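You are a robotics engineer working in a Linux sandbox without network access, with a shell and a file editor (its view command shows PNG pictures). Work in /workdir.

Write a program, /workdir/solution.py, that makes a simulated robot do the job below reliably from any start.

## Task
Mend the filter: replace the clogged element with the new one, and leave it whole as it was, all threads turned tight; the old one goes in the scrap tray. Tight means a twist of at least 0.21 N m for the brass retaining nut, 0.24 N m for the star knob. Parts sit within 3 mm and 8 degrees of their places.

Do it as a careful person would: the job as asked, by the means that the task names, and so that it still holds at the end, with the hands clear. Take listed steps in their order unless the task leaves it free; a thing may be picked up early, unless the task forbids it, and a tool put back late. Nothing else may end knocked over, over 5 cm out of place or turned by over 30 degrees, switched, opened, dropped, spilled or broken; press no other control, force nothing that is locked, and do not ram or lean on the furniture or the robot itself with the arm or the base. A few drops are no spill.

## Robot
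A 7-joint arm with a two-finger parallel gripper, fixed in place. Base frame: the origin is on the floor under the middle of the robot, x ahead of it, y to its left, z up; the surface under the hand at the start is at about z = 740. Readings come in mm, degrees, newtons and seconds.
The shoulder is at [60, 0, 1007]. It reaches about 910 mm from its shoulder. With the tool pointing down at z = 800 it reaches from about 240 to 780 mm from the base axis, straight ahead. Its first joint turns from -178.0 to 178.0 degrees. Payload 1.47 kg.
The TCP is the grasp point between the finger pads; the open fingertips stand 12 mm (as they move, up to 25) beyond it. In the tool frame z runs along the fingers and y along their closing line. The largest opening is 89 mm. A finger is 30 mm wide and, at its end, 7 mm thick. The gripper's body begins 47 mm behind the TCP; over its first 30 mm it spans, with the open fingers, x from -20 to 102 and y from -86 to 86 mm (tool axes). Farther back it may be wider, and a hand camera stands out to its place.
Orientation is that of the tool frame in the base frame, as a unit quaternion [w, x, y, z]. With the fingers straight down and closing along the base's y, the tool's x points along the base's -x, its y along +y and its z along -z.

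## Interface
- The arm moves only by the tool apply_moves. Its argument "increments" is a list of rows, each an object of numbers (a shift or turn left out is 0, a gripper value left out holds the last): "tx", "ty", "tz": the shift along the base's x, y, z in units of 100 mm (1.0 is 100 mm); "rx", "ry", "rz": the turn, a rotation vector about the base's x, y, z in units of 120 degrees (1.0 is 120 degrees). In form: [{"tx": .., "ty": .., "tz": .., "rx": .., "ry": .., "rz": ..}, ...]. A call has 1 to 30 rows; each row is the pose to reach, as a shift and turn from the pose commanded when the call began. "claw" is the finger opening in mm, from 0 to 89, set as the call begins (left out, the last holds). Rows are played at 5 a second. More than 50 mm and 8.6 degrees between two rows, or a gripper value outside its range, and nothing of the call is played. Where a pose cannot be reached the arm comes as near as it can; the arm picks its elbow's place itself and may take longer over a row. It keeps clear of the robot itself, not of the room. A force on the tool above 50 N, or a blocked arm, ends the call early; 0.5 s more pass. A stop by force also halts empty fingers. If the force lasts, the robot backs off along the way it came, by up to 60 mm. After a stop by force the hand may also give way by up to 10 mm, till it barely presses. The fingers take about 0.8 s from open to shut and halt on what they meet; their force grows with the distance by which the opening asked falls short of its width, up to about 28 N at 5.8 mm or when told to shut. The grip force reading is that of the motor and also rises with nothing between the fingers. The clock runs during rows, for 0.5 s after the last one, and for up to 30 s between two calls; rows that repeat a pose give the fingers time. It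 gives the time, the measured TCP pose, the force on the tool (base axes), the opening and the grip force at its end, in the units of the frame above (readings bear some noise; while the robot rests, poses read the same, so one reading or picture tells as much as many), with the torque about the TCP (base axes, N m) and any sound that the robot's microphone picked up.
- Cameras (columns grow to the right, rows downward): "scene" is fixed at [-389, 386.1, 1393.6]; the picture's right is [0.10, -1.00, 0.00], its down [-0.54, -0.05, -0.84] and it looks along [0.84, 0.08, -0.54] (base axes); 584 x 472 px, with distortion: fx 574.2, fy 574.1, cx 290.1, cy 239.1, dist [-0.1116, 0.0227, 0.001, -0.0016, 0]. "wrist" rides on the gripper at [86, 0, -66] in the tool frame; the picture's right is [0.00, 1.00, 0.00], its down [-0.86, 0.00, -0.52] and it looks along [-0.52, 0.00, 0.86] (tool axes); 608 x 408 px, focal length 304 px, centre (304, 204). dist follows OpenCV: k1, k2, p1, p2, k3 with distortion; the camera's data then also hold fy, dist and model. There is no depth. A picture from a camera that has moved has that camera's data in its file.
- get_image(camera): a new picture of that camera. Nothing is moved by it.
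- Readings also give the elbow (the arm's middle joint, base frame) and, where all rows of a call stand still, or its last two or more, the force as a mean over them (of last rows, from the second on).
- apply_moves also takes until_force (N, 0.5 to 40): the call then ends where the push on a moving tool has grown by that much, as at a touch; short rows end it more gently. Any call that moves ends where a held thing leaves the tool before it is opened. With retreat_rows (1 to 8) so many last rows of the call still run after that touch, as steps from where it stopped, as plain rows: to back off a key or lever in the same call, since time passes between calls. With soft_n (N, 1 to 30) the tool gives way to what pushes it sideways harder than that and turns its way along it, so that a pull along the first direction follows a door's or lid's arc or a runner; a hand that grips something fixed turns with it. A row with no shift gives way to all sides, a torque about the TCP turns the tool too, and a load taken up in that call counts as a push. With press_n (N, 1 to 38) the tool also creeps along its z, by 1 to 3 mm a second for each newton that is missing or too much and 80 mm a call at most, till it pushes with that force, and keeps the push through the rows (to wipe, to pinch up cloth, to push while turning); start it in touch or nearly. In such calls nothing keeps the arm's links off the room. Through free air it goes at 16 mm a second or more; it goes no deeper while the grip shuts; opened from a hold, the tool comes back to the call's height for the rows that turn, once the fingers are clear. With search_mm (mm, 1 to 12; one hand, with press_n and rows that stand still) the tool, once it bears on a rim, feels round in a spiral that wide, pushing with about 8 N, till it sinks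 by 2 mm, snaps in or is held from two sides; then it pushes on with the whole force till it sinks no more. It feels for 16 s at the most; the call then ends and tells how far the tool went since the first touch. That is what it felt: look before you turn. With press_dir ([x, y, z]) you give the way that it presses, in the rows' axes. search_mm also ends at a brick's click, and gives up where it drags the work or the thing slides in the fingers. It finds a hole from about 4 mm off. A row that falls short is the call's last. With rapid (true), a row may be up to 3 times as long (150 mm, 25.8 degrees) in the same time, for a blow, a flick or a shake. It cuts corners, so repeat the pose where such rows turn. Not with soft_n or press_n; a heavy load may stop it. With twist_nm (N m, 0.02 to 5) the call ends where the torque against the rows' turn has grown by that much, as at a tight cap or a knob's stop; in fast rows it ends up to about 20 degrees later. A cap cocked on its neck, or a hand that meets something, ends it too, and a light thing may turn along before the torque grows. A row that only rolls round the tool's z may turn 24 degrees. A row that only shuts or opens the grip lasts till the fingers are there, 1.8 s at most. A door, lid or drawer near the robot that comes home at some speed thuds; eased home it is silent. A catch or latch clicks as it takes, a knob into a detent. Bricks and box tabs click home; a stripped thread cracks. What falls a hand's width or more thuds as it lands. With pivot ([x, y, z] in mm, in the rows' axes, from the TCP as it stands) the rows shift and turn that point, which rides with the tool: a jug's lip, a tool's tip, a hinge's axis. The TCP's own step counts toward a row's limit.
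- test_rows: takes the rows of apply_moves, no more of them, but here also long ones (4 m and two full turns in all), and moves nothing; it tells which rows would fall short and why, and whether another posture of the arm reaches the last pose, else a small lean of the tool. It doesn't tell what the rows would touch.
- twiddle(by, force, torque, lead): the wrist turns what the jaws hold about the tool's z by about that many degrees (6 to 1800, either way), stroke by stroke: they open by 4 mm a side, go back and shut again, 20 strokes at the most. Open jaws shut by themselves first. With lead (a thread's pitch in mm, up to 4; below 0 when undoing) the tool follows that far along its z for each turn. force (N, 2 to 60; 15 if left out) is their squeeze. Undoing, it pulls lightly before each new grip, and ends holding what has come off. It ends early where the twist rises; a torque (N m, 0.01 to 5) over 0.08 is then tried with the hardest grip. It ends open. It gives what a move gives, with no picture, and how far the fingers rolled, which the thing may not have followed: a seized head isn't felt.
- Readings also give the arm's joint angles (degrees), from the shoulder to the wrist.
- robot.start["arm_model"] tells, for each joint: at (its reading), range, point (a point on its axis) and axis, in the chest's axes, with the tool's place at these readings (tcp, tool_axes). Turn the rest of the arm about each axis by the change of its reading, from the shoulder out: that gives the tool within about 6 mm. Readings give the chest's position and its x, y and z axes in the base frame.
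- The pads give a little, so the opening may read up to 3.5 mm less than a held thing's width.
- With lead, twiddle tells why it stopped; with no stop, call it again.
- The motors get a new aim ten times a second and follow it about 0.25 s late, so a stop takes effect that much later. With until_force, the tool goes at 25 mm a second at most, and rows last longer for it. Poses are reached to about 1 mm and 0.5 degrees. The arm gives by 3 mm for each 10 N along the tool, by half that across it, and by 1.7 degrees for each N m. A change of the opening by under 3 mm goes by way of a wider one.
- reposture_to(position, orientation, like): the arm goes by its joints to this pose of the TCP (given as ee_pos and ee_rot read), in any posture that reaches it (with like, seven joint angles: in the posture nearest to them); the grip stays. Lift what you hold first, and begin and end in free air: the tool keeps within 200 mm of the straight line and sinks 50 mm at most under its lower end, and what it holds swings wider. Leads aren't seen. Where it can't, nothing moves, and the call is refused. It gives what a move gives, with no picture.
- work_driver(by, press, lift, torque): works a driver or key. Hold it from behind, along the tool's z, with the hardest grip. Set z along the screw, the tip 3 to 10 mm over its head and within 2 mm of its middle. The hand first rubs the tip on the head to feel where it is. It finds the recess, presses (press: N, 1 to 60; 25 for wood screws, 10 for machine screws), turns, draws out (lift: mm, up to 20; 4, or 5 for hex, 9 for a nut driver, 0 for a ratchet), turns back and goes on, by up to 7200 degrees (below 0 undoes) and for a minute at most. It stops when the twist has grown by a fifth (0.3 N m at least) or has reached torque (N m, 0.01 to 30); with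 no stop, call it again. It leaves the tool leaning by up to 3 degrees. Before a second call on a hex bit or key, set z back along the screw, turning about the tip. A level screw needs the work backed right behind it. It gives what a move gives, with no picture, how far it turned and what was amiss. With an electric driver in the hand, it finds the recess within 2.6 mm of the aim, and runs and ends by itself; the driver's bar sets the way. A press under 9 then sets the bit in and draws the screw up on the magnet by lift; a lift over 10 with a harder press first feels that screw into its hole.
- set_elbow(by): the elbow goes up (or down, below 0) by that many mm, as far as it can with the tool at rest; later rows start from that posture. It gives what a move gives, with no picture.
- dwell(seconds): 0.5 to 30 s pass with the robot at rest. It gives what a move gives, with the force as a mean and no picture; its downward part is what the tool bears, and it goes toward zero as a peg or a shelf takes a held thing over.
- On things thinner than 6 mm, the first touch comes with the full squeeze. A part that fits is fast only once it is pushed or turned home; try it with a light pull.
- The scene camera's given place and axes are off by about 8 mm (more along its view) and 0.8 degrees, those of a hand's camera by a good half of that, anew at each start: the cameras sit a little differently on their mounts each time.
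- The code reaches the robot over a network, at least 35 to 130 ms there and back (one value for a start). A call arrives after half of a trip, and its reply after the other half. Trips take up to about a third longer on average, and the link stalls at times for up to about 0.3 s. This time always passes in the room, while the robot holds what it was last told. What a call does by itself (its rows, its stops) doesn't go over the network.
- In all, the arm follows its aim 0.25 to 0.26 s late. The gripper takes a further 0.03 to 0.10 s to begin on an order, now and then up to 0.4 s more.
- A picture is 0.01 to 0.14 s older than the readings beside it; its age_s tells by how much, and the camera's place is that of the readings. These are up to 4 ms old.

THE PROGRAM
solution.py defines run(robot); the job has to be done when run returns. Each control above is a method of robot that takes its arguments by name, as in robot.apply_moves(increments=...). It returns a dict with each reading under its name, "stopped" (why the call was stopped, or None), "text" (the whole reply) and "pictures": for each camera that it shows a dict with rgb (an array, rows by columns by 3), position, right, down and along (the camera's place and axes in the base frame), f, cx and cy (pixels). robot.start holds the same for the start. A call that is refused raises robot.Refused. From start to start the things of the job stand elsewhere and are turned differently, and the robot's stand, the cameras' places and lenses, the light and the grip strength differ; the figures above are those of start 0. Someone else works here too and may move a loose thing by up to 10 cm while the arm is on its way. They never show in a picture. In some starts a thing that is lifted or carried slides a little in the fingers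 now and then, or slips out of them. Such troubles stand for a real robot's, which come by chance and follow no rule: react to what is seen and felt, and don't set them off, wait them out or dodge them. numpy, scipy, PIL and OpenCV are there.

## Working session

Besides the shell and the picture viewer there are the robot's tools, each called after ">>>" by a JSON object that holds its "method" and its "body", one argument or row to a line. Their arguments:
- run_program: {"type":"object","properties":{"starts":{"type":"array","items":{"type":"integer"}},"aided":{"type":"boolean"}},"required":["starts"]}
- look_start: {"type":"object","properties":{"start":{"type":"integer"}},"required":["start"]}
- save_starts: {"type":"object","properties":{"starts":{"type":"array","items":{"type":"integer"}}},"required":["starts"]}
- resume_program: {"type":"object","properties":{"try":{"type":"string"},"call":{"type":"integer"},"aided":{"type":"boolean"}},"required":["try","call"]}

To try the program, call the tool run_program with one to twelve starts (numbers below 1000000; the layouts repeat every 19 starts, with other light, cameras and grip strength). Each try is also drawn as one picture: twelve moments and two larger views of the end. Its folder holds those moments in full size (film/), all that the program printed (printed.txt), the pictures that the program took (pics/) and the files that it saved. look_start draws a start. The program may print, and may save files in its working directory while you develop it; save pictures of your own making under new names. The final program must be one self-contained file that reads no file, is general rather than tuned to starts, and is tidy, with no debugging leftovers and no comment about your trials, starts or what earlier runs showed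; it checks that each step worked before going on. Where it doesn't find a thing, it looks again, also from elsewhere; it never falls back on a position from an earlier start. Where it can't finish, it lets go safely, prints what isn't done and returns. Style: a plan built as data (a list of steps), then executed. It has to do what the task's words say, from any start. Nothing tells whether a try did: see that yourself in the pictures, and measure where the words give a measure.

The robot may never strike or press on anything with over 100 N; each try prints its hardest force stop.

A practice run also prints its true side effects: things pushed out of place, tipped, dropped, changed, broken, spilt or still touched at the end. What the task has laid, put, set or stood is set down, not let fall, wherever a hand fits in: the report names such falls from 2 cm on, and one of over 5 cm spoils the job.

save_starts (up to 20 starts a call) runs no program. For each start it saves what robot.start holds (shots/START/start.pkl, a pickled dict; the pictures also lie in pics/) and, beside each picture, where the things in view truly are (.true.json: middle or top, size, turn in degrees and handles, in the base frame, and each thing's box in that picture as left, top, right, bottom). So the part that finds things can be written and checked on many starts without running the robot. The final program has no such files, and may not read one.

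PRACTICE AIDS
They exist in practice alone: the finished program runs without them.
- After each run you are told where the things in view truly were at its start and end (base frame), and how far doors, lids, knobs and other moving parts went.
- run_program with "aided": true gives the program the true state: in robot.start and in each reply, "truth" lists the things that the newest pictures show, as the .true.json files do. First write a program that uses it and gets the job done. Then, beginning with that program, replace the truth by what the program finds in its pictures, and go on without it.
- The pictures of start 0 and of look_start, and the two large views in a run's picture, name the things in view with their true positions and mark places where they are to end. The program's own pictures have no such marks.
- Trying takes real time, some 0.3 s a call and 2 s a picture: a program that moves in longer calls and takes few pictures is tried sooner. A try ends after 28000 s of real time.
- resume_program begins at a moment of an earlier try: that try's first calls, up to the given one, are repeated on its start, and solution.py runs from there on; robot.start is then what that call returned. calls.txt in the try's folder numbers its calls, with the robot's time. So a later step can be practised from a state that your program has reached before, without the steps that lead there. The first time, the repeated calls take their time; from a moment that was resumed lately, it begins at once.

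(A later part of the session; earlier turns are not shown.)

View /workdir/my/v.png

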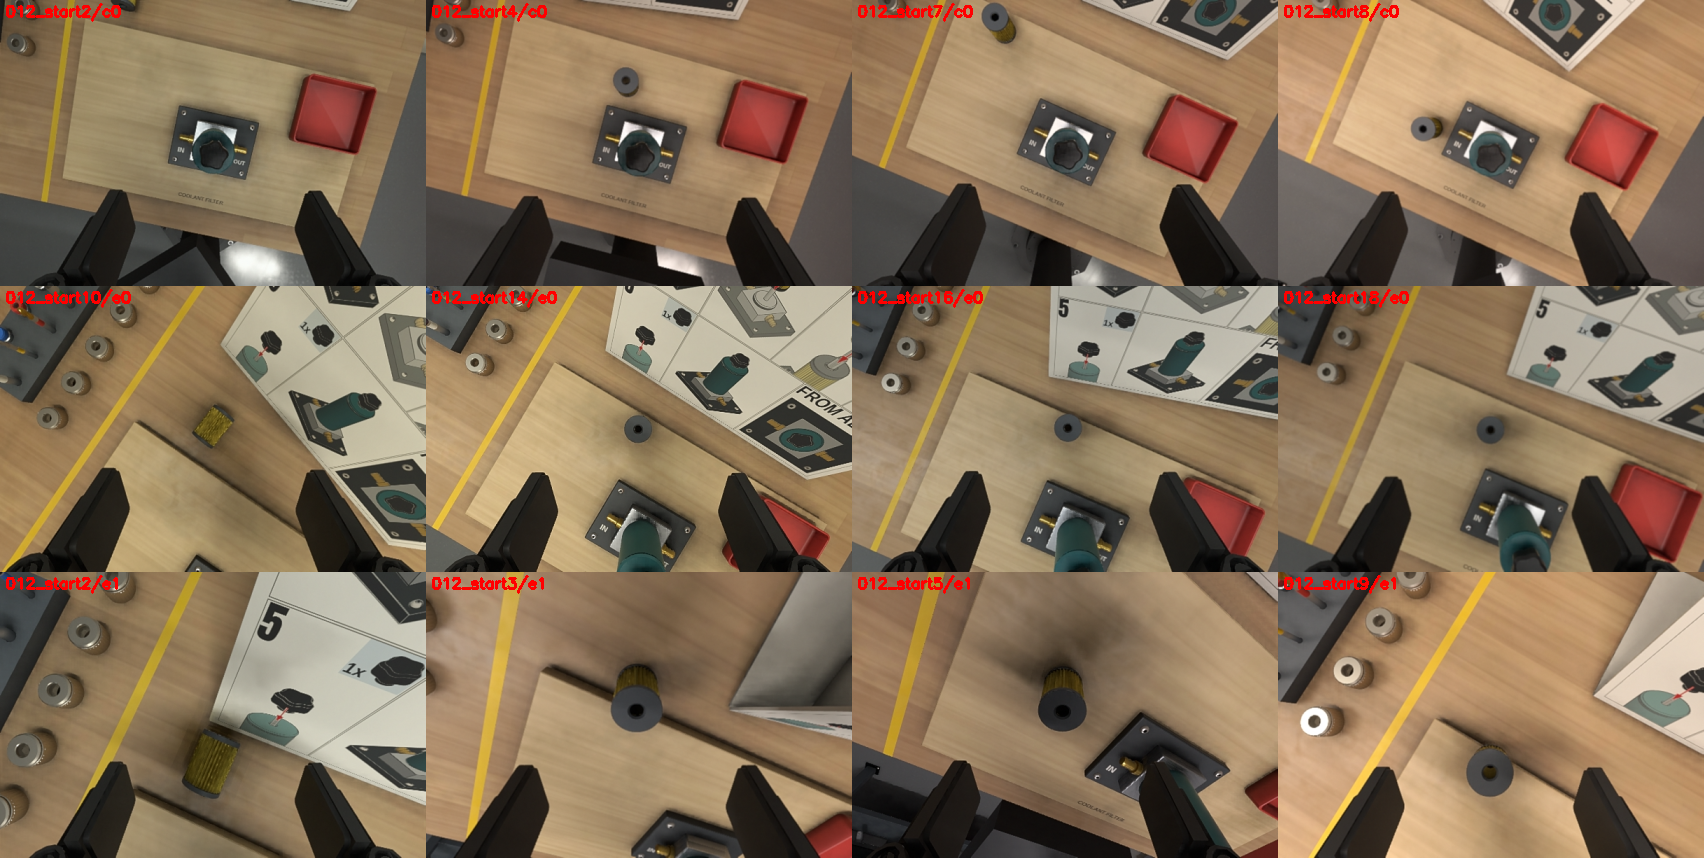

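```bash
cd /workdir; ls; ls my; cat my/p1_motion.py; nproc; free -g
```

```text
my
pics
runs
shots
solution.py
start0
an1.py
an2.py
an3.py
devlib.py
m_scene0.png
m_scene1.png
m_wrist0.png
m_wrist1.png
mont.py
p1_motion.py
sheet.png
show.py
show2.py
summ.py
v.png
"""Change the element of the coolant filter.

All lengths are in mm and all angles in degrees, in the robot's base frame unless said otherwise.
"""
from dataclasses import dataclass

import cv2
import numpy as np
from scipy.optimize import least_squares
from scipy.spatial.transform import Rotation

# ---------------------------------------------------------------------------------------------
# Geometry
# ---------------------------------------------------------------------------------------------

UP = np.array([0.0, 0.0, 1.0])
TOOL_DOWN = np.diag([-1.0, 1.0, -1.0])
SHOULDER = np.array([60.0, 0.0, 1007.0])


class Trouble(Exception):
    """A step could not be done."""


def unit(v):
    return v / np.maximum(np.linalg.norm(v, axis=-1, keepdims=True), 1e-9)


def turn(vector):
    """The rotation matrix of a rotation vector."""
    return Rotation.from_rotvec(np.array(vector, float), degrees=True).as_matrix()


def turn_vector(matrix):
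    return Rotation.from_matrix(matrix).as_rotvec(degrees=True)


def swing(a, b):
    """The shortest rotation, as a vector, that takes direction a to direction b."""
    cross = np.cross(a, b)
    return unit(cross) * np.degrees(np.arctan2(np.linalg.norm(cross), a @ b))


def angle_between(a, b):
    return np.degrees(np.arccos(np.clip(a @ b, -1, 1)))


def heading(v):
    return np.degrees(np.arctan2(v[1], v[0]))


def direction(angle):
    return np.array([np.cos(np.radians(angle)), np.sin(np.radians(angle)), 0.0])


def wrap(angle):
    return (angle + 180) % 360 - 180


def at_height(p, z):
    return np.array([p[0], p[1], z], float)


def level_distance(a, b):
    return np.hypot(a[0] - b[0], a[1] - b[1])


@dataclass
class Pose:
    p: np.ndarray
    R: np.ndarray

    def __matmul__(self, other):
        return Pose(self.p + self.R @ other.p, self.R @ other.R)

    def inverse(self):
        return Pose(-self.p @ self.R, self.R.T)

    def to_world(self, points):
        return points @ self.R.T + self.p

    def to_local(self, points):
        return (points - self.p) @ self.R

    def shifted(self, by):
        return Pose(self.p + by, self.R)

    def at_height(self, z):
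        return Pose(at_height(self.p, z), self.R)

    def turned(self, vector, about):
        R = turn(vector)
        return Pose(about + R @ (self.p - about), R @ self.R)

    @property
    def axis(self):
        return self.R[:, 2]


def tool_pose(p, facing, pitch=0.0):
    """The tool with its camera side towards the heading `facing`; `pitch` raises that side."""
    return Pose(np.array(p, float), turn(UP * (facing + 180)) @ TOOL_DOWN @ turn([0, pitch, 0]))


def outward(p):
    """The heading from the shoulder to p. A tool facing this way has its wrist at mid-range."""
    return heading(p - SHOULDER)


def attitude(pose, wrist=0.0):
    """A tool's orientation as (facing, lean about x, lean about y), with the facing unwrapped
    to the value that puts the last joint nearest to `wrist`."""
    lean = swing(-UP, pose.axis)
    middle = outward(pose.p) - wrist
    facing = middle + wrap(heading(turn(-lean) @ pose.R[:, 0]) - middle)
    return np.array([facing, lean[0], lean[1]])


def wrist_angle(pose):
    return outward(pose.p) - attitude(pose)[0]


def wrist_centre(pose):
    flange = pose.p - 247 * pose.axis
    away = flange - SHOULDER - 150 * UP
    return flange - 76 * unit(away - (away @ pose.axis) * pose.axis)


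def within_reach(pose):
    stretch = np.linalg.norm(wrist_centre(pose) - SHOULDER)
    return 240 < stretch < 632 and abs(wrist_angle(pose)) < 128


# ---------------------------------------------------------------------------------------------
# The arm
# ---------------------------------------------------------------------------------------------

class Arm:
    """Moves to absolute poses. Rows count from the commanded pose, so that is kept in `aim`."""

    def __init__(self, robot):
        self.robot = robot
        self.state = robot.start
        self.aim = self.pose
        self.aim_samples = 1

    @property
    def pose(self):
        w, x, y, z = self.state["ee_rot"]
        return Pose(np.array(self.state["ee_pos"], float), Rotation.from_quat([x, y, z, w]).as_matrix())

    @property
    def gap(self):
        return self.state["finger_gap"]

    @property
    def force(self):
        return np.array(self.state.get("mean force", self.state["ft_force"]), float)

    @property
    def twist(self):
        return self.state["wrist_torque"][2]

    def rows(self, poses):
        return [self.row(q.p - self.aim.p, turn_vector(q.R @ self.aim.R.T)) for q in poses]

    @staticmethod
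    def row(shift, rotation):
        values = np.concatenate([np.asarray(shift) / 100, np.asarray(rotation) / 120])
        return dict(zip(("tx", "ty", "tz", "rx", "ry", "rz"), map(float, values)))

    def path(self, goals, step):
        """Poses, one a row, along straight legs through the goals; each leg eases in and out."""
        p, a = self.aim.p, attitude(self.aim, self.state["joint angles"][6])
        poses = []
        for goal in goals:
            b = attitude(goal)
            angle = np.hypot(b[0] - a[0], np.linalg.norm(b[1:] - a[1:]))
            size = max(np.linalg.norm(goal.p - p) / step, angle / 7.5)
            n = int(np.ceil(size)) + (2 if size > 1 and step > 10 else 0)
            i = np.arange(n) + 0.5
            pace = np.minimum(1, np.minimum(i, n - i) / 2) if step > 10 else np.ones(n)
            for s in np.cumsum(pace) / max(pace.sum(), 1e-9):
                facing, *lean = a + s * (b - a)
                poses.append(Pose(p + s * (goal.p - p), turn([*lean, 0]) @ tool_pose(p, facing).R))
            p, a = goal.p, b
        return poses

    def move(self, *goals, step=40.0, settle=0, **options):
        """Go through the goals. Returns why the move was stopped, or None."""
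        poses = self.path(goals, step)
        poses += [poses[-1] if poses else self.aim] * max(settle, 0 if poses else 1)
        while poses:
            n = 1
            while n < min(30, len(poses)) and np.linalg.norm(turn_vector(poses[n].R @ self.aim.R.T)) < 165:
                n += 1
            batch, poses = poses[:n], poses[n:]
            self.state = self.robot.apply_moves(increments=self.rows(batch), **options)
            if self.state["stopped"]:
                self.recover_aim([self.aim] + batch)
                return self.state["stopped"]
            self.aim = batch[-1]
        if settle >= 2:
            self.correct_aim()
        return None

    def recover_aim(self, poses):
        """After a stop the aim lies on the rows' line if the reply says so, else at the tool."""
        here = self.pose
        if "row's line" not in self.state["stopped"]:
            self.aim, self.aim_samples = here, 1
            return
        marks = []
        for a, b in zip(poses, poses[1:]):
            leg = b.p - a.p
            s = np.clip((here.p - a.p) @ leg / max(leg @ leg, 1e-9), 0, 1)
            marks.append(Pose(a.p + s * leg, turn(s * turn_vector(b.R @ a.R.T)) @ a.R))
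        self.aim = min(marks, key=lambda q: np.linalg.norm(q.p - here.p)
                       + np.linalg.norm(turn_vector(q.R @ here.R.T)))

    def correct_aim(self):
        """At rest in free air the tool scatters about the commanded pose: average that in."""
        here = self.pose
        if np.linalg.norm(self.force[:2]) > 2.5:
            return
        self.aim_samples = min(self.aim_samples + 1, 6)
        gain = 1.0 if np.linalg.norm(here.p - self.aim.p) > 5 else 1 / self.aim_samples
        self.aim = Pose(self.aim.p + gain * (here.p - self.aim.p),
                        turn(gain * turn_vector(here.R @ self.aim.R.T)) @ self.aim.R)

    def grip(self, opening):
        self.state = self.robot.apply_moves(increments=[self.row([0] * 3, [0] * 3)], claw=float(opening))
        return self.gap

    def roll(self, angle, rise=0.0, pace=22.0, wait=0, **options):
        """Turn about the tool's own axis, anticlockwise from above, after `wait` still rows."""
        n = int(np.ceil(abs(angle) / pace))
        vector = -self.aim.axis * angle
        shares = [0.0] * wait + [(i + 1) / n for i in range(n)]
        self.state = self.robot.apply_moves(
            increments=[self.row(UP * rise * s, vector * s) for s in shares], **options)
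        if self.state["stopped"]:
            self.aim, self.aim_samples = self.pose, 1
        else:
            self.aim = Pose(self.aim.p + UP * rise, turn(vector) @ self.aim.R)
        return self.state["stopped"]
2
               total        used        free      shared  buff/cache   available
Mem:               3           0           3           0           0           3
Swap:              0           0           0
```

```bash
cd /workdir; tail -n 120 solution.py; cat my/show.py my/show2.py; ls runs; ls shots/0 shots/0/pics; cat shots/0/pics/*wrist*.true.json | head -c 3000
```

```text
    @property
    def twist(self):
        return self.state["wrist_torque"][2]

    def rows(self, poses):
        return [self.row(q.p - self.aim.p, turn_vector(q.R @ self.aim.R.T)) for q in poses]

    @staticmethod
    def row(shift, rotation):
        values = np.concatenate([np.asarray(shift) / 100, np.asarray(rotation) / 120])
        return dict(zip(("tx", "ty", "tz", "rx", "ry", "rz"), map(float, values)))

    def path(self, goals, step):
        """Poses, one a row, along straight legs through the goals; each leg eases in and out."""
        p, a = self.aim.p, attitude(self.aim, self.state["joint angles"][6])
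        poses = []
        for goal in goals:
            b = attitude(goal)
            angle = np.hypot(b[0] - a[0], np.linalg.norm(b[1:] - a[1:]))
            size = max(np.linalg.norm(goal.p - p) / step, angle / 7.5)
            n = int(np.ceil(size)) + (2 if size > 1 and step > 10 else 0)
            i = np.arange(n) + 0.5
            pace = np.minimum(1, np.minimum(i, n - i) / 2) if step > 10 else np.ones(n)
            for s in np.cumsum(pace) / max(pace.sum(), 1e-9):
                facing, *lean = a + s * (b - a)
                poses.append(Pose(p + s * (goal.p - p), turn([*lean, 0]) @ tool_pose(p, facing).R))
            p, a = goal.p, b
        return poses

    def move(self, *goals, step=40.0, settle=0, **options):
        """Go through the goals. Returns why the move was stopped, or None."""
        poses = self.path(goals, step)
        poses += [poses[-1] if poses else self.aim] * max(settle, 0 if poses else 1)
        while poses:
            n = 1
            while n < min(30, len(poses)) and np.linalg.norm(turn_vector(poses[n].R @ self.aim.R.T)) < 165:
                n += 1
            batch, poses = poses[:n], poses[n:]
            self.state = self.robot.apply_moves(increments=self.rows(batch), **options)
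            if self.state["stopped"]:
                self.recover_aim([self.aim] + batch)
                return self.state["stopped"]
            self.aim = batch[-1]
        if settle >= 2:
            self.correct_aim()
        return None

    def recover_aim(self, poses):
        """After a stop the aim lies on the rows' line if the reply says so, else at the tool."""
        here = self.pose
        if "row's line" not in self.state["stopped"]:
            self.aim, self.aim_samples = here, 1
            return
        marks = []
        for a, b in zip(poses, poses[1:]):
            leg = b.p - a.p
            s = np.clip((here.p - a.p) @ leg / max(leg @ leg, 1e-9), 0, 1)
            marks.append(Pose(a.p + s * leg, turn(s * turn_vector(b.R @ a.R.T)) @ a.R))
        self.aim = min(marks, key=lambda q: np.linalg.norm(q.p - here.p)
                       + np.linalg.norm(turn_vector(q.R @ here.R.T)))

    def correct_aim(self):
        """At rest in free air the tool scatters about the commanded pose: average that in."""
        here = self.pose
        if np.linalg.norm(self.force[:2]) > 2.5:
            return
        self.aim_samples = min(self.aim_samples + 1, 6)
        gain = 1.0 if np.linalg.norm(here.p - self.aim.p) > 5 else 1 / self.aim_samples
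        self.aim = Pose(self.aim.p + gain * (here.p - self.aim.p),
                        turn(gain * turn_vector(here.R @ self.aim.R.T)) @ self.aim.R)

    def grip(self, opening):
        self.state = self.robot.apply_moves(increments=[self.row([0] * 3, [0] * 3)], claw=float(opening))
        return self.gap

    def roll(self, angle, rise=0.0, pace=22.0, wait=0, **options):
        """Turn about the tool's own axis, anticlockwise from above, after `wait` still rows."""
        n = int(np.ceil(abs(angle) / pace))
        vector = -self.aim.axis * angle
        shares = [0.0] * wait + [(i + 1) / n for i in range(n)]
        self.state = self.robot.apply_moves(
            increments=[self.row(UP * rise * s, vector * s) for s in shares], **options)
        if self.state["stopped"]:
            self.aim, self.aim_samples = self.pose, 1
        else:
            self.aim = Pose(self.aim.p + UP * rise, turn(vector) @ self.aim.R)
        return self.state["stopped"]

import pickle
def truth(r,name):
    for t in r['truth']:
        if t['name']==name and 'centre' in t: return t
def run(robot):
    a=Arm(robot); seen={}
    def note(r):
        for t in r['truth']:
            if 'centre' in t: seen[t['name']]=t
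    note(robot.start)
    def pic(name):
        r=robot.get_image(camera='wrist'); note(r)
        d=dict(r['pictures']['wrist']); d['p']=a.pose.p; d['R']=a.pose.R; d['gap']=a.gap; d['truth']=dict(seen)
        pickle.dump(d,open(name+'.pkl','wb'))
        print(name,a.state['t'],(a.pose.p-a.aim.p).round(1),a.state['joint angles'],round(wrist_angle(a.pose)),a.state['stopped'])
    F=np.array(seen['filter cover']['centre']); o=outward(F)
    def look(target,facing,pitch,dist):
        q=tool_pose(target,facing,pitch)
        return q.shifted(-q.R@(np.array([86,0,-66])+dist*np.array([-.517,0,.856])))
    a.move(look(at_height(F,760),o,25,400),settle=2); pic('c0')
    a.move(tool_pose(at_height(F,1000)-30*direction(o+110),o+110,12),settle=2); pic('c1')
    a.move(tool_pose(at_height(F,940),o+90,0),settle=2); pic('c2')
    a.move(tool_pose(at_height(F,950)+35*direction(o),o,-18),settle=2); pic('c3')
    a.move(tool_pose(at_height(F,940),o-90,0),settle=2); pic('c4')
    a.move(tool_pose(at_height(F,1000)-30*direction(o-110),o-110,12),settle=2); pic('c5')
    E=np.array(seen['element']['centre']); o=outward(E)
    a.move(look(E,o,31,330),settle=2); pic('e0')
    pitch=0 if level_distance(E,SHOULDER)<690 else 35
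    q=tool_pose(E,o,pitch); a.move(q.shifted(-q.axis*120),settle=2,until_force=10) if 0 else a.move(q.shifted(UP*110),settle=2); pic('e1')
    r=robot.test_rows(increments=a.rows([q.shifted(UP*60),q.shifted(UP*60+direction(o)*300)])); print(r)
    L=seen.get('filter leaflet'); B=seen['filter kit board']; R=turn(UP*B['yaw'])
    print('LEAF',L and (((np.array(L['centre'])-F)@R).round(),L['yaw']-B['yaw'],L['size']),'EL',((E-F)@R).round(),round(level_distance(E,SHOULDER)))
import sys,pickle,cv2,numpy as np
run=sys.argv[1]; names=sys.argv[2].split(','); cols=int(sys.argv[3]) if len(sys.argv)>3 else 3
sc=float(sys.argv[4]) if len(sys.argv)>4 else 1
L=[]
import glob
for n in names:
  for f in sorted(glob.glob(f'{run}/{n}.pkl')) or sorted(glob.glob(f'{run}/pics/{n}*.png')):
    im=pickle.load(open(f,'rb'))['rgb'][:,:,::-1].copy() if f.endswith('pkl') else cv2.imread(f)
    if im.shape[:2]!=(408,608): im=cv2.resize(im,(505,408)); im=np.pad(im,((0,0),(0,103),(0,0)))
    im=cv2.resize(im,None,fx=sc,fy=sc,interpolation=cv2.INTER_CUBIC if sc>=1 else cv2.INTER_AREA)
    cv2.putText(im,f.split('/')[-1][:-4],(5,20),0,.6,(0,0,255),2); L.append(im)
while len(L)%cols: L.append(np.zeros_like(L[0]))
cv2.imwrite('my/v.png',np.vstack([np.hstack(L[i:i+cols]) for i in range(0,len(L),cols)]))
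import sys,pickle,cv2,numpy as np,glob
fs=[f for g in sys.argv[1].split(',') for f in sorted(glob.glob(g))]; cols=int(sys.argv[2]); sc=float(sys.argv[3])
L=[]
for f in fs:
    im=pickle.load(open(f,'rb'))['rgb'][:,:,::-1].copy() if f.endswith('pkl') else cv2.imread(f)
    if im.shape[:2]!=(408,608): im=cv2.resize(im,(505,408)); im=np.pad(im,((0,0),(0,103),(0,0)))
    im=cv2.resize(im,None,fx=sc,fy=sc,interpolation=cv2.INTER_CUBIC if sc>=1 else cv2.INTER_AREA)
    cv2.putText(im,f.replace('runs/','').replace('pics/','')[:-4],(5,16),0,.5,(0,0,255),2); L.append(im)
while len(L)%cols: L.append(np.zeros_like(L[0]))
cv2.imwrite('my/v.png',np.vstack([np.hstack(L[i:i+cols]) for i in range(0,len(L),cols)]))
002_start0
003_start0
004_start0
005_start0
006_start0
007_start0
008_start0
009_start0
010_start0
011_start0
012_start1
012_start10
012_start14
012_start16
012_start18
012_start2
012_start3
012_start4
012_start5
012_start7
012_start8
012_start9
shots/0:
pics
start.pkl

shots/0/pics:
000_scene.json
000_scene.png
000_scene.true.json
000_wrist.json
000_wrist.png
000_wrist.true.json
{"time_s": 0.0, "things": [{"name": "element", "centre": [252.0, 593.0, 786.0], "size": [40.0, 40.0, 56.0], "yaw": -9.0, "tilt": 0, "foot_top_z": [758.0, 814.0], "box": [409, 121, 452, 162]}, {"name": "filter cover", "centre": [240.0, 453.0, 835.0], "size": [58.0, 58.0, 90.0], "yaw": -45.0, "tilt": 0, "foot_top_z": [790.0, 880.0], "box": [308, 112, 360, 181]}, {"name": "star knob", "centre": [240.0, 453.0, 891.0], "size": [36.0, 34.0, 23.0], "yaw": -45.0, "tilt": 0, "foot_top_z": [880.0, 903.0], "box": [318, 145, 353, 180]}, {"name": "scrap tray", "top": [445.0, 382.0, 762.0], "size": [110.0, 110.0], "yaw": -45.0}, {"name": "filter head", "centre": [240.0, 453.0, 829.0], "size": [150.0, 110.0, 142.0],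 "yaw": -45.0, "tilt": 0, "foot_top_z": [758.0, 900.0], "box": [265, 58, 393, 185]}, {"name": "filter kit board", "centre": [255.0, 467.0, 749.0], "size": [540.0, 300.0, 18.0], "yaw": -45.0, "tilt": 0, "foot_top_z": [740.0, 758.0], "box": [153, 0, 561, 248]}, {"name": "scrap tray", "centre": [445.0, 382.0, 773.0], "size": [120.0, 120.0, 30.0], "yaw": -45.0, "tilt": 0, "foot_top_z": [758.0, 788.0], "box": [236, 201, 330, 284]}]}
```

View /workdir/start0/pics/000_scene.png

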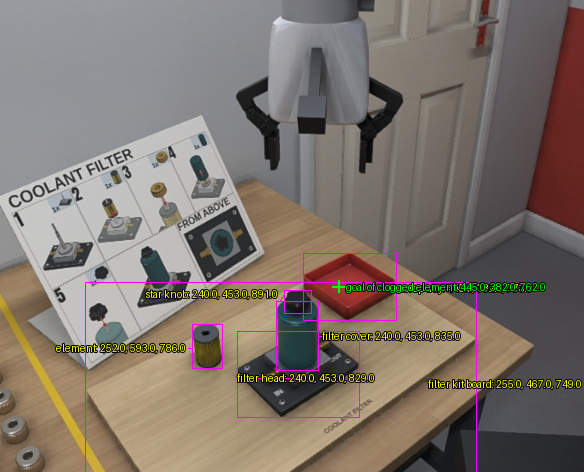

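View /workdir/start0/pics/000_wrist.png

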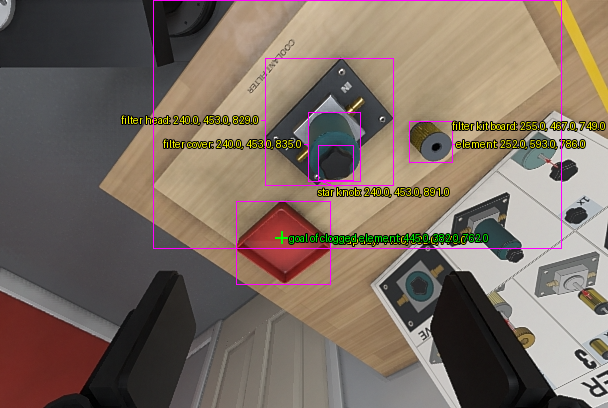

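View /workdir/my/m_wrist0.png

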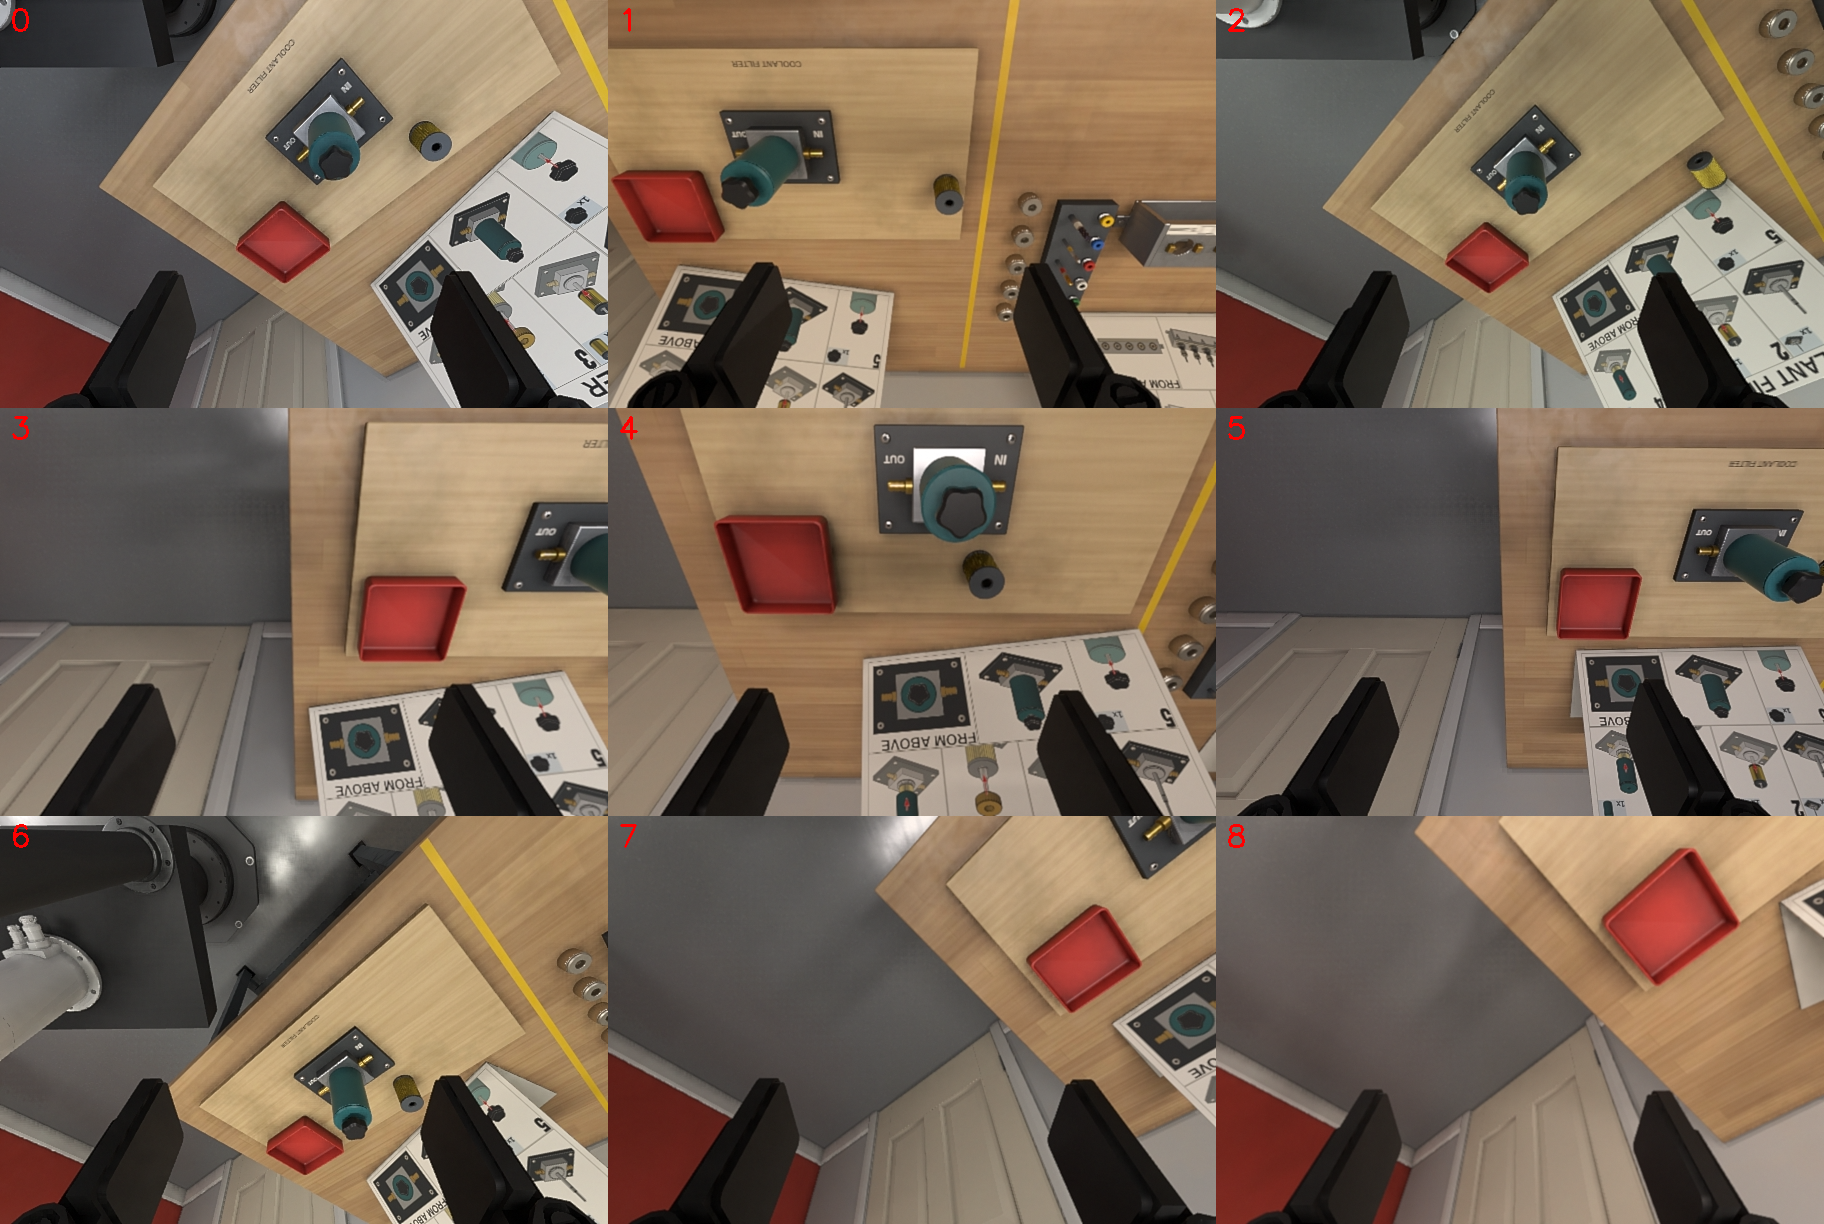

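View /workdir/my/m_scene0.png

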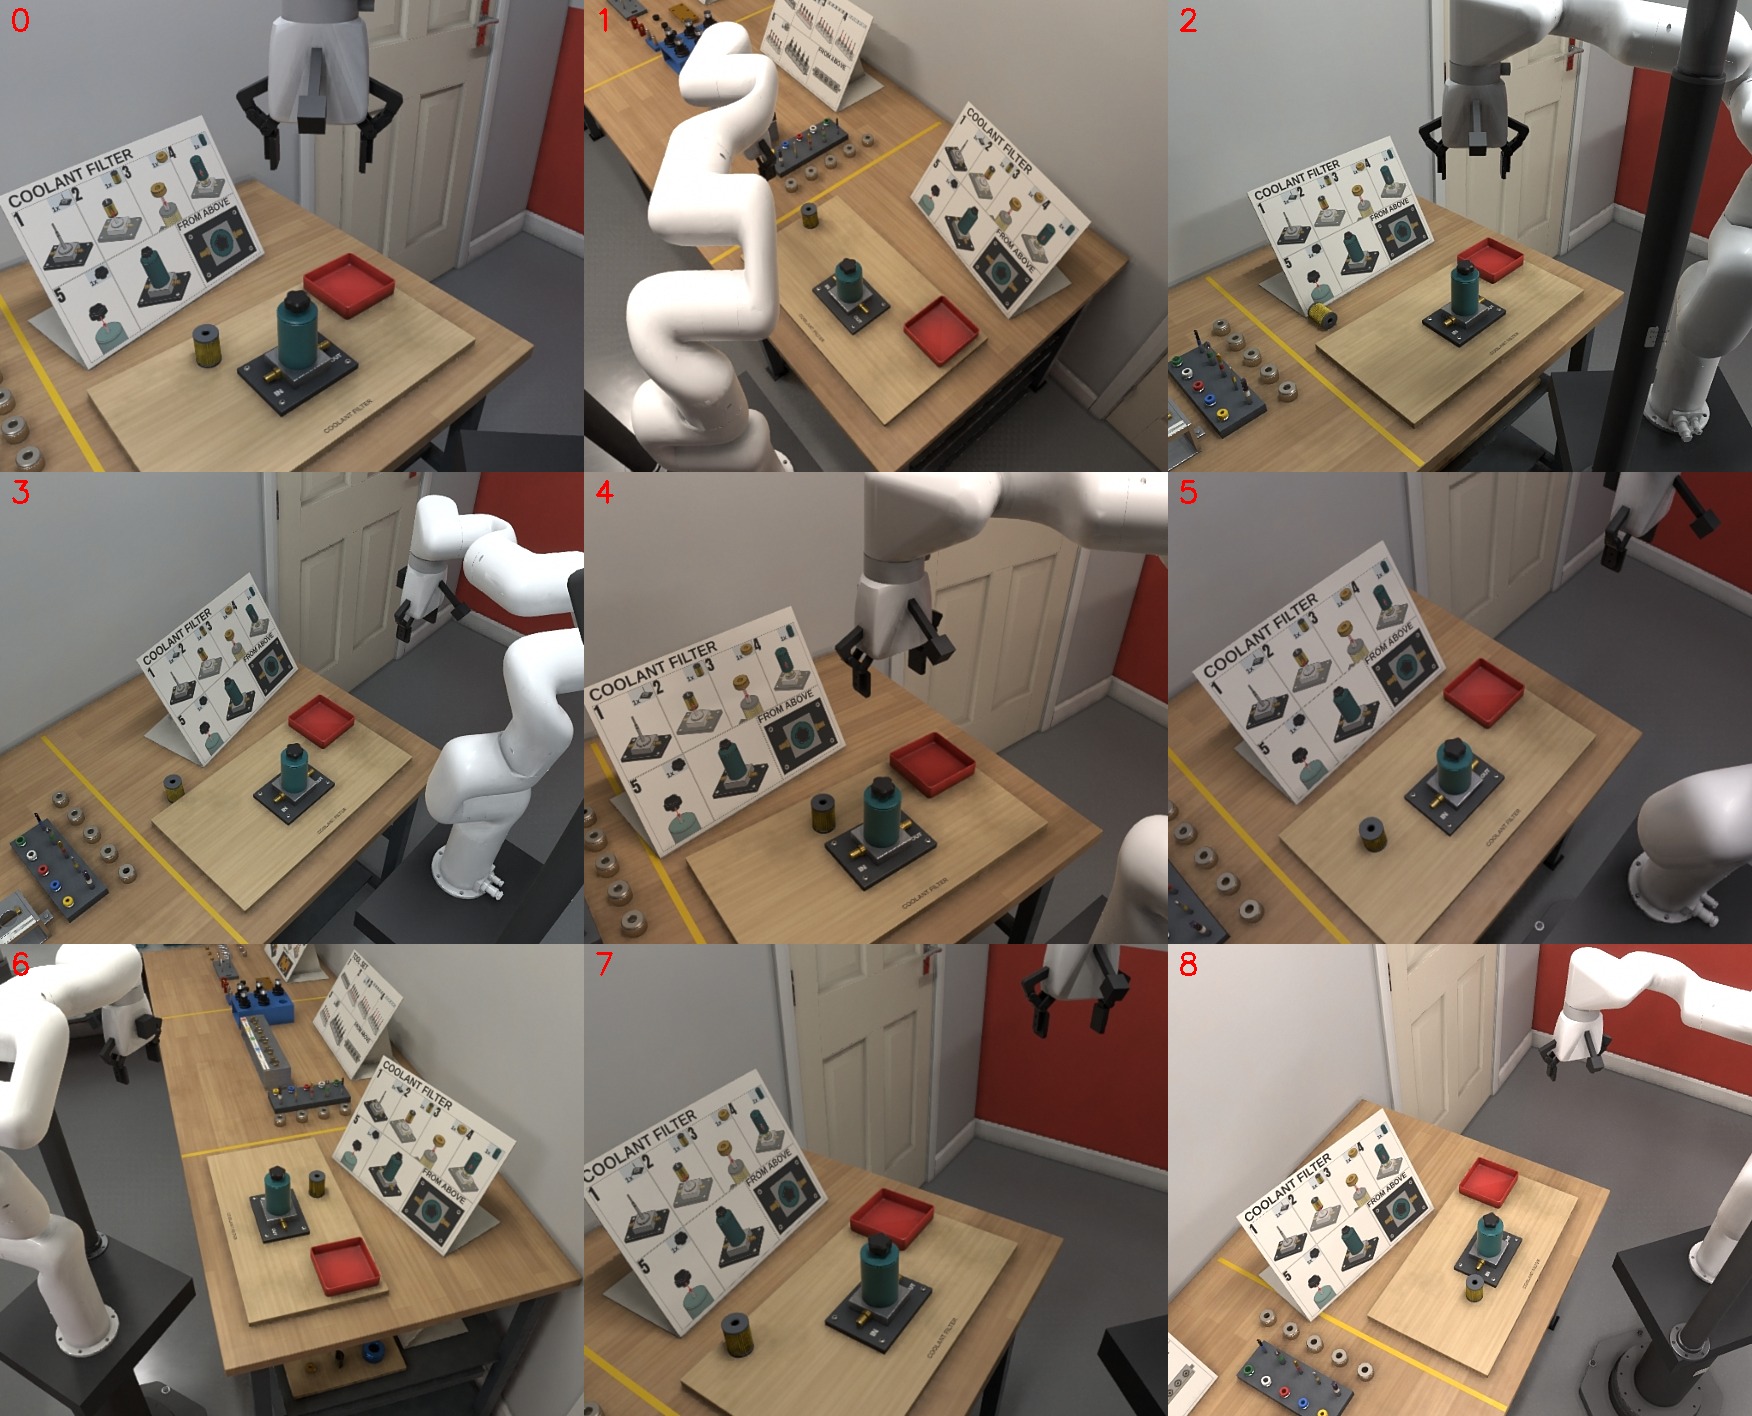

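```bash
cd /workdir; python3 my/show2.py 'runs/012_start2/c*.pkl,runs/012_start9/c*.pkl' 3 1; cat my/summ.py; python3 my/summ.py | head -60
```

```text
import pickle, json, numpy as np, cv2
for s in range(19):
    d=pickle.load(open(f'shots/{s}/start.pkl','rb'))
    th={}
    for c in ('scene','wrist'):
        for t in json.load(open(f'shots/{s}/pics/000_{c}.true.json'))['things']:
            if 'centre' in t: th[t['name']]=t
    print(s, d['ee_pos'], d['ee_rot'], d['joint angles'], d['chest position'])
    for n,t in th.items(): print('    ',n,t['centre'],t['size'],t['yaw'])
ims=[pickle.load(open(f'shots/{s}/start.pkl','rb'))['pictures'] for s in range(19)]
print([(i['scene']['rgb'].shape,i['wrist']['rgb'].shape,i['wrist']['f']) for i in ims])
im=ims[0]['scene']['rgb']
cv2.imwrite('my/sheet.png',cv2.resize(im[100:380,0:280,::-1],None,fx=4,fy=4,interpolation=cv2.INTER_CUBIC))
0 [197.6, 422.6, 1132.9] [0.0, 0.0, 1.0, 0.0] [70.4, -5.2, 1.5, 95.5, 0.1, 89.7, -108.1] [0.2, -0.1, 1007.1]
     element [252.0, 593.0, 786.0] [40.0, 40.0, 56.0] -9.0
     filter cover [240.0, 453.0, 835.0] [58.0, 58.0, 90.0] -45.0
     star knob [240.0, 453.0, 891.0] [36.0, 34.0, 23.0] -45.0
     filter head [240.0, 453.0, 829.0] [150.0, 110.0, 142.0] -45.0
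     filter kit board [255.0, 467.0, 749.0] [540.0, 300.0, 18.0] -45.0
     scrap tray [445.0, 382.0, 773.0] [120.0, 120.0, 30.0] -45.0
1 [369.9, 385.2, 1111.1] [0.0, 0.0, 1.0, 0.0] [51.0, 4.0, 0.1, 88.5, 0.0, 87.5, -128.9] [-0.0, -0.0, 1006.9]
     element [502.0, 439.0, 786.0] [40.0, 40.0, 56.0] 24.0
     filter cover [440.0, 200.0, 835.0] [58.0, 58.0, 90.0] -90.0
     star knob [440.0, 200.0, 891.0] [36.0, 34.0, 23.0] -90.0
     filter head [440.0, 200.0, 829.0] [150.0, 110.0, 142.0] -90.0
     filter kit board [460.0, 200.0, 749.0] [540.0, 300.0, 18.0] -90.0
     knurled collet nut [540.0, 580.0, 752.0] [34.0, 34.0, 24.0] 90.0
2 [200.0, 374.0, 1163.8] [0.0, 0.0, 1.0, 0.0] [68.5, -12.3, 0.9, 97.5, 0.2, 94.9, -110.7] [0.0, -0.1, 1007.0]
     element [328.0, 691.0, 760.0] [40.0, 40.0, 56.0] -44.0
     filter cover [311.0, 382.0, 835.0] [58.0, 58.0, 90.0] -45.0
     star knob [311.0, 382.0, 891.0] [36.0, 34.0, 23.0] -45.0
     filter head [311.0, 382.0, 829.0] [150.0, 110.0, 142.0] -45.0
     filter kit board [325.0, 396.0, 749.0] [540.0, 300.0, 18.0] -45.0
3 [399.3, -234.4, 1057.7] [0.0, 0.0, 1.0, 0.0] [-40.0, -13.1, 4.8, 115.7, 1.1, 77.3, 144.3] [-0.0, -0.0, 1007.2]
     element [631.0, 286.0, 768.0] [40.0, 40.0, 56.0] 134.0
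     filter cover [440.0, 100.0, 835.0] [58.0, 58.0, 90.0] -90.0
     star knob [440.0, 100.0, 891.0] [36.0, 34.0, 23.0] -90.0
     scrap tray [535.0, -95.0, 773.0] [120.0, 120.0, 30.0] -90.0
     filter head [440.0, 100.0, 829.0] [150.0, 110.0, 142.0] -90.0
4 [473.9, 66.0, 1063.2] [0.0, 0.0, 1.0, 0.0] [89.5, -33.9, -61.6, 111.8, -29.4, 86.4, -145.4] [-0.0, -0.0, 1006.9]
     element [537.0, 148.0, 786.0] [40.0, 40.0, 56.0] -90.0
     filter cover [440.0, 100.0, 835.0] [58.0, 58.0, 90.0] -90.0
     star knob [440.0, 100.0, 891.0] [36.0, 34.0, 23.0] -90.0
     filter head [440.0, 100.0, 829.0] [150.0, 110.0, 142.0] -90.0
     filter kit board [460.0, 100.0, 749.0] [540.0, 300.0, 18.0] -90.0
     scrap tray [535.0, -95.0, 773.0] [120.0, 120.0, 30.0] -90.0
     filter leaflet [768.0, 209.0, 873.0] [420.0, 193.0, 265.0] -82.0
5 [377.5, -219.3, 1136.1] [0.0, -0.002, 1.0, 0.0] [-39.0, -16.4, 3.5, 106.0, 1.0, 90.4, 144.3] [-0.0, 0.0, 1007.0]
     element [475.0, 264.0, 786.0] [40.0, 40.0, 56.0] -49.0
     filter cover [440.0, 100.0, 835.0] [58.0, 58.0, 90.0] -90.0
     star knob [440.0, 100.0, 891.0] [36.0, 34.0, 23.0] -90.0
     scrap tray [535.0, -95.0, 773.0] [120.0, 120.0, 30.0] -90.0
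6 [-40.3, 377.7, 1123.4] [0.0, 0.0, 1.0, 0.0] [103.6, -15.9, 1.1, 107.7, 0.3, 88.3, -75.4] [0.2, 0.1, 1007.0]
     element [279.0, 569.0, 786.0] [40.0, 40.0, 56.0] -94.0
     filter cover [240.0, 453.0, 835.0] [58.0, 58.0, 90.0] -45.0
     star knob [240.0, 453.0, 891.0] [36.0, 34.0, 23.0] -45.0
7 [398.8, 234.6, 1154.6] [0.0, 0.0, 1.0, 0.0] [43.0, -10.5, -7.1, 97.2, -1.3, 93.2, -144.1] [0.2, -0.0, 1007.0]
     element [245.0, 780.0, 786.0] [40.0, 40.0, 56.0] -178.0
     filter cover [276.0, 559.0, 835.0] [58.0, 58.0, 90.0] -45.0
     star knob [276.0, 559.0, 891.0] [36.0, 34.0, 23.0] -45.0
8 [444.6, 266.1, 1100.6] [0.0, 0.0, 1.0, 0.0] [34.1, -1.7, 0.6, 97.0, 0.0, 84.8, -145.3] [-0.2, -0.3, 1007.1]
     element [148.0, 589.0, 786.0] [40.0, 40.0, 56.0] 123.0
     filter cover [240.0, 523.0, 835.0] [58.0, 58.0, 90.0] -45.0
     star knob [240.0, 523.0, 891.0] [36.0, 34.0, 23.0] -45.0
     scrap tray [445.0, 453.0, 773.0] [120.0, 120.0, 30.0] -45.0
9 [469.0, 255.6, 1150.9] [0.0, 0.0, 1.0, 0.0] [23.8, 3.4, 8.7, 82.6, -0.5, 94.0, -147.6] [0.1, -0.0, 1006.9]
     element [253.0, 735.0, 786.0] [40.0, 40.0, 56.0] -61.0
     filter cover [276.0, 488.0, 835.0] [58.0, 58.0, 90.0] -45.0
     star knob [276.0, 488.0, 891.0] [36.0, 34.0, 23.0] -45.0
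     scrap tray [481.0, 417.0, 773.0] [120.0, 120.0, 30.0] -45.0
10 [419.1, 190.7, 1142.7] [0.001, 0.0, 1.0, 0.0] [64.6, -14.5, -30.5, 100.8, -7.4, 91.7, -145.2] [0.0, 0.0, 1007.0]
     element [217.0, 804.0, 759.0] [40.0, 40.0, 56.0] 131.0
     filter cover [170.0, 523.0, 835.0] [58.0, 58.0, 90.0] -45.0Exception ignored on flushing sys.stdout:
BrokenPipeError: [Errno 32] Broken pipe
```

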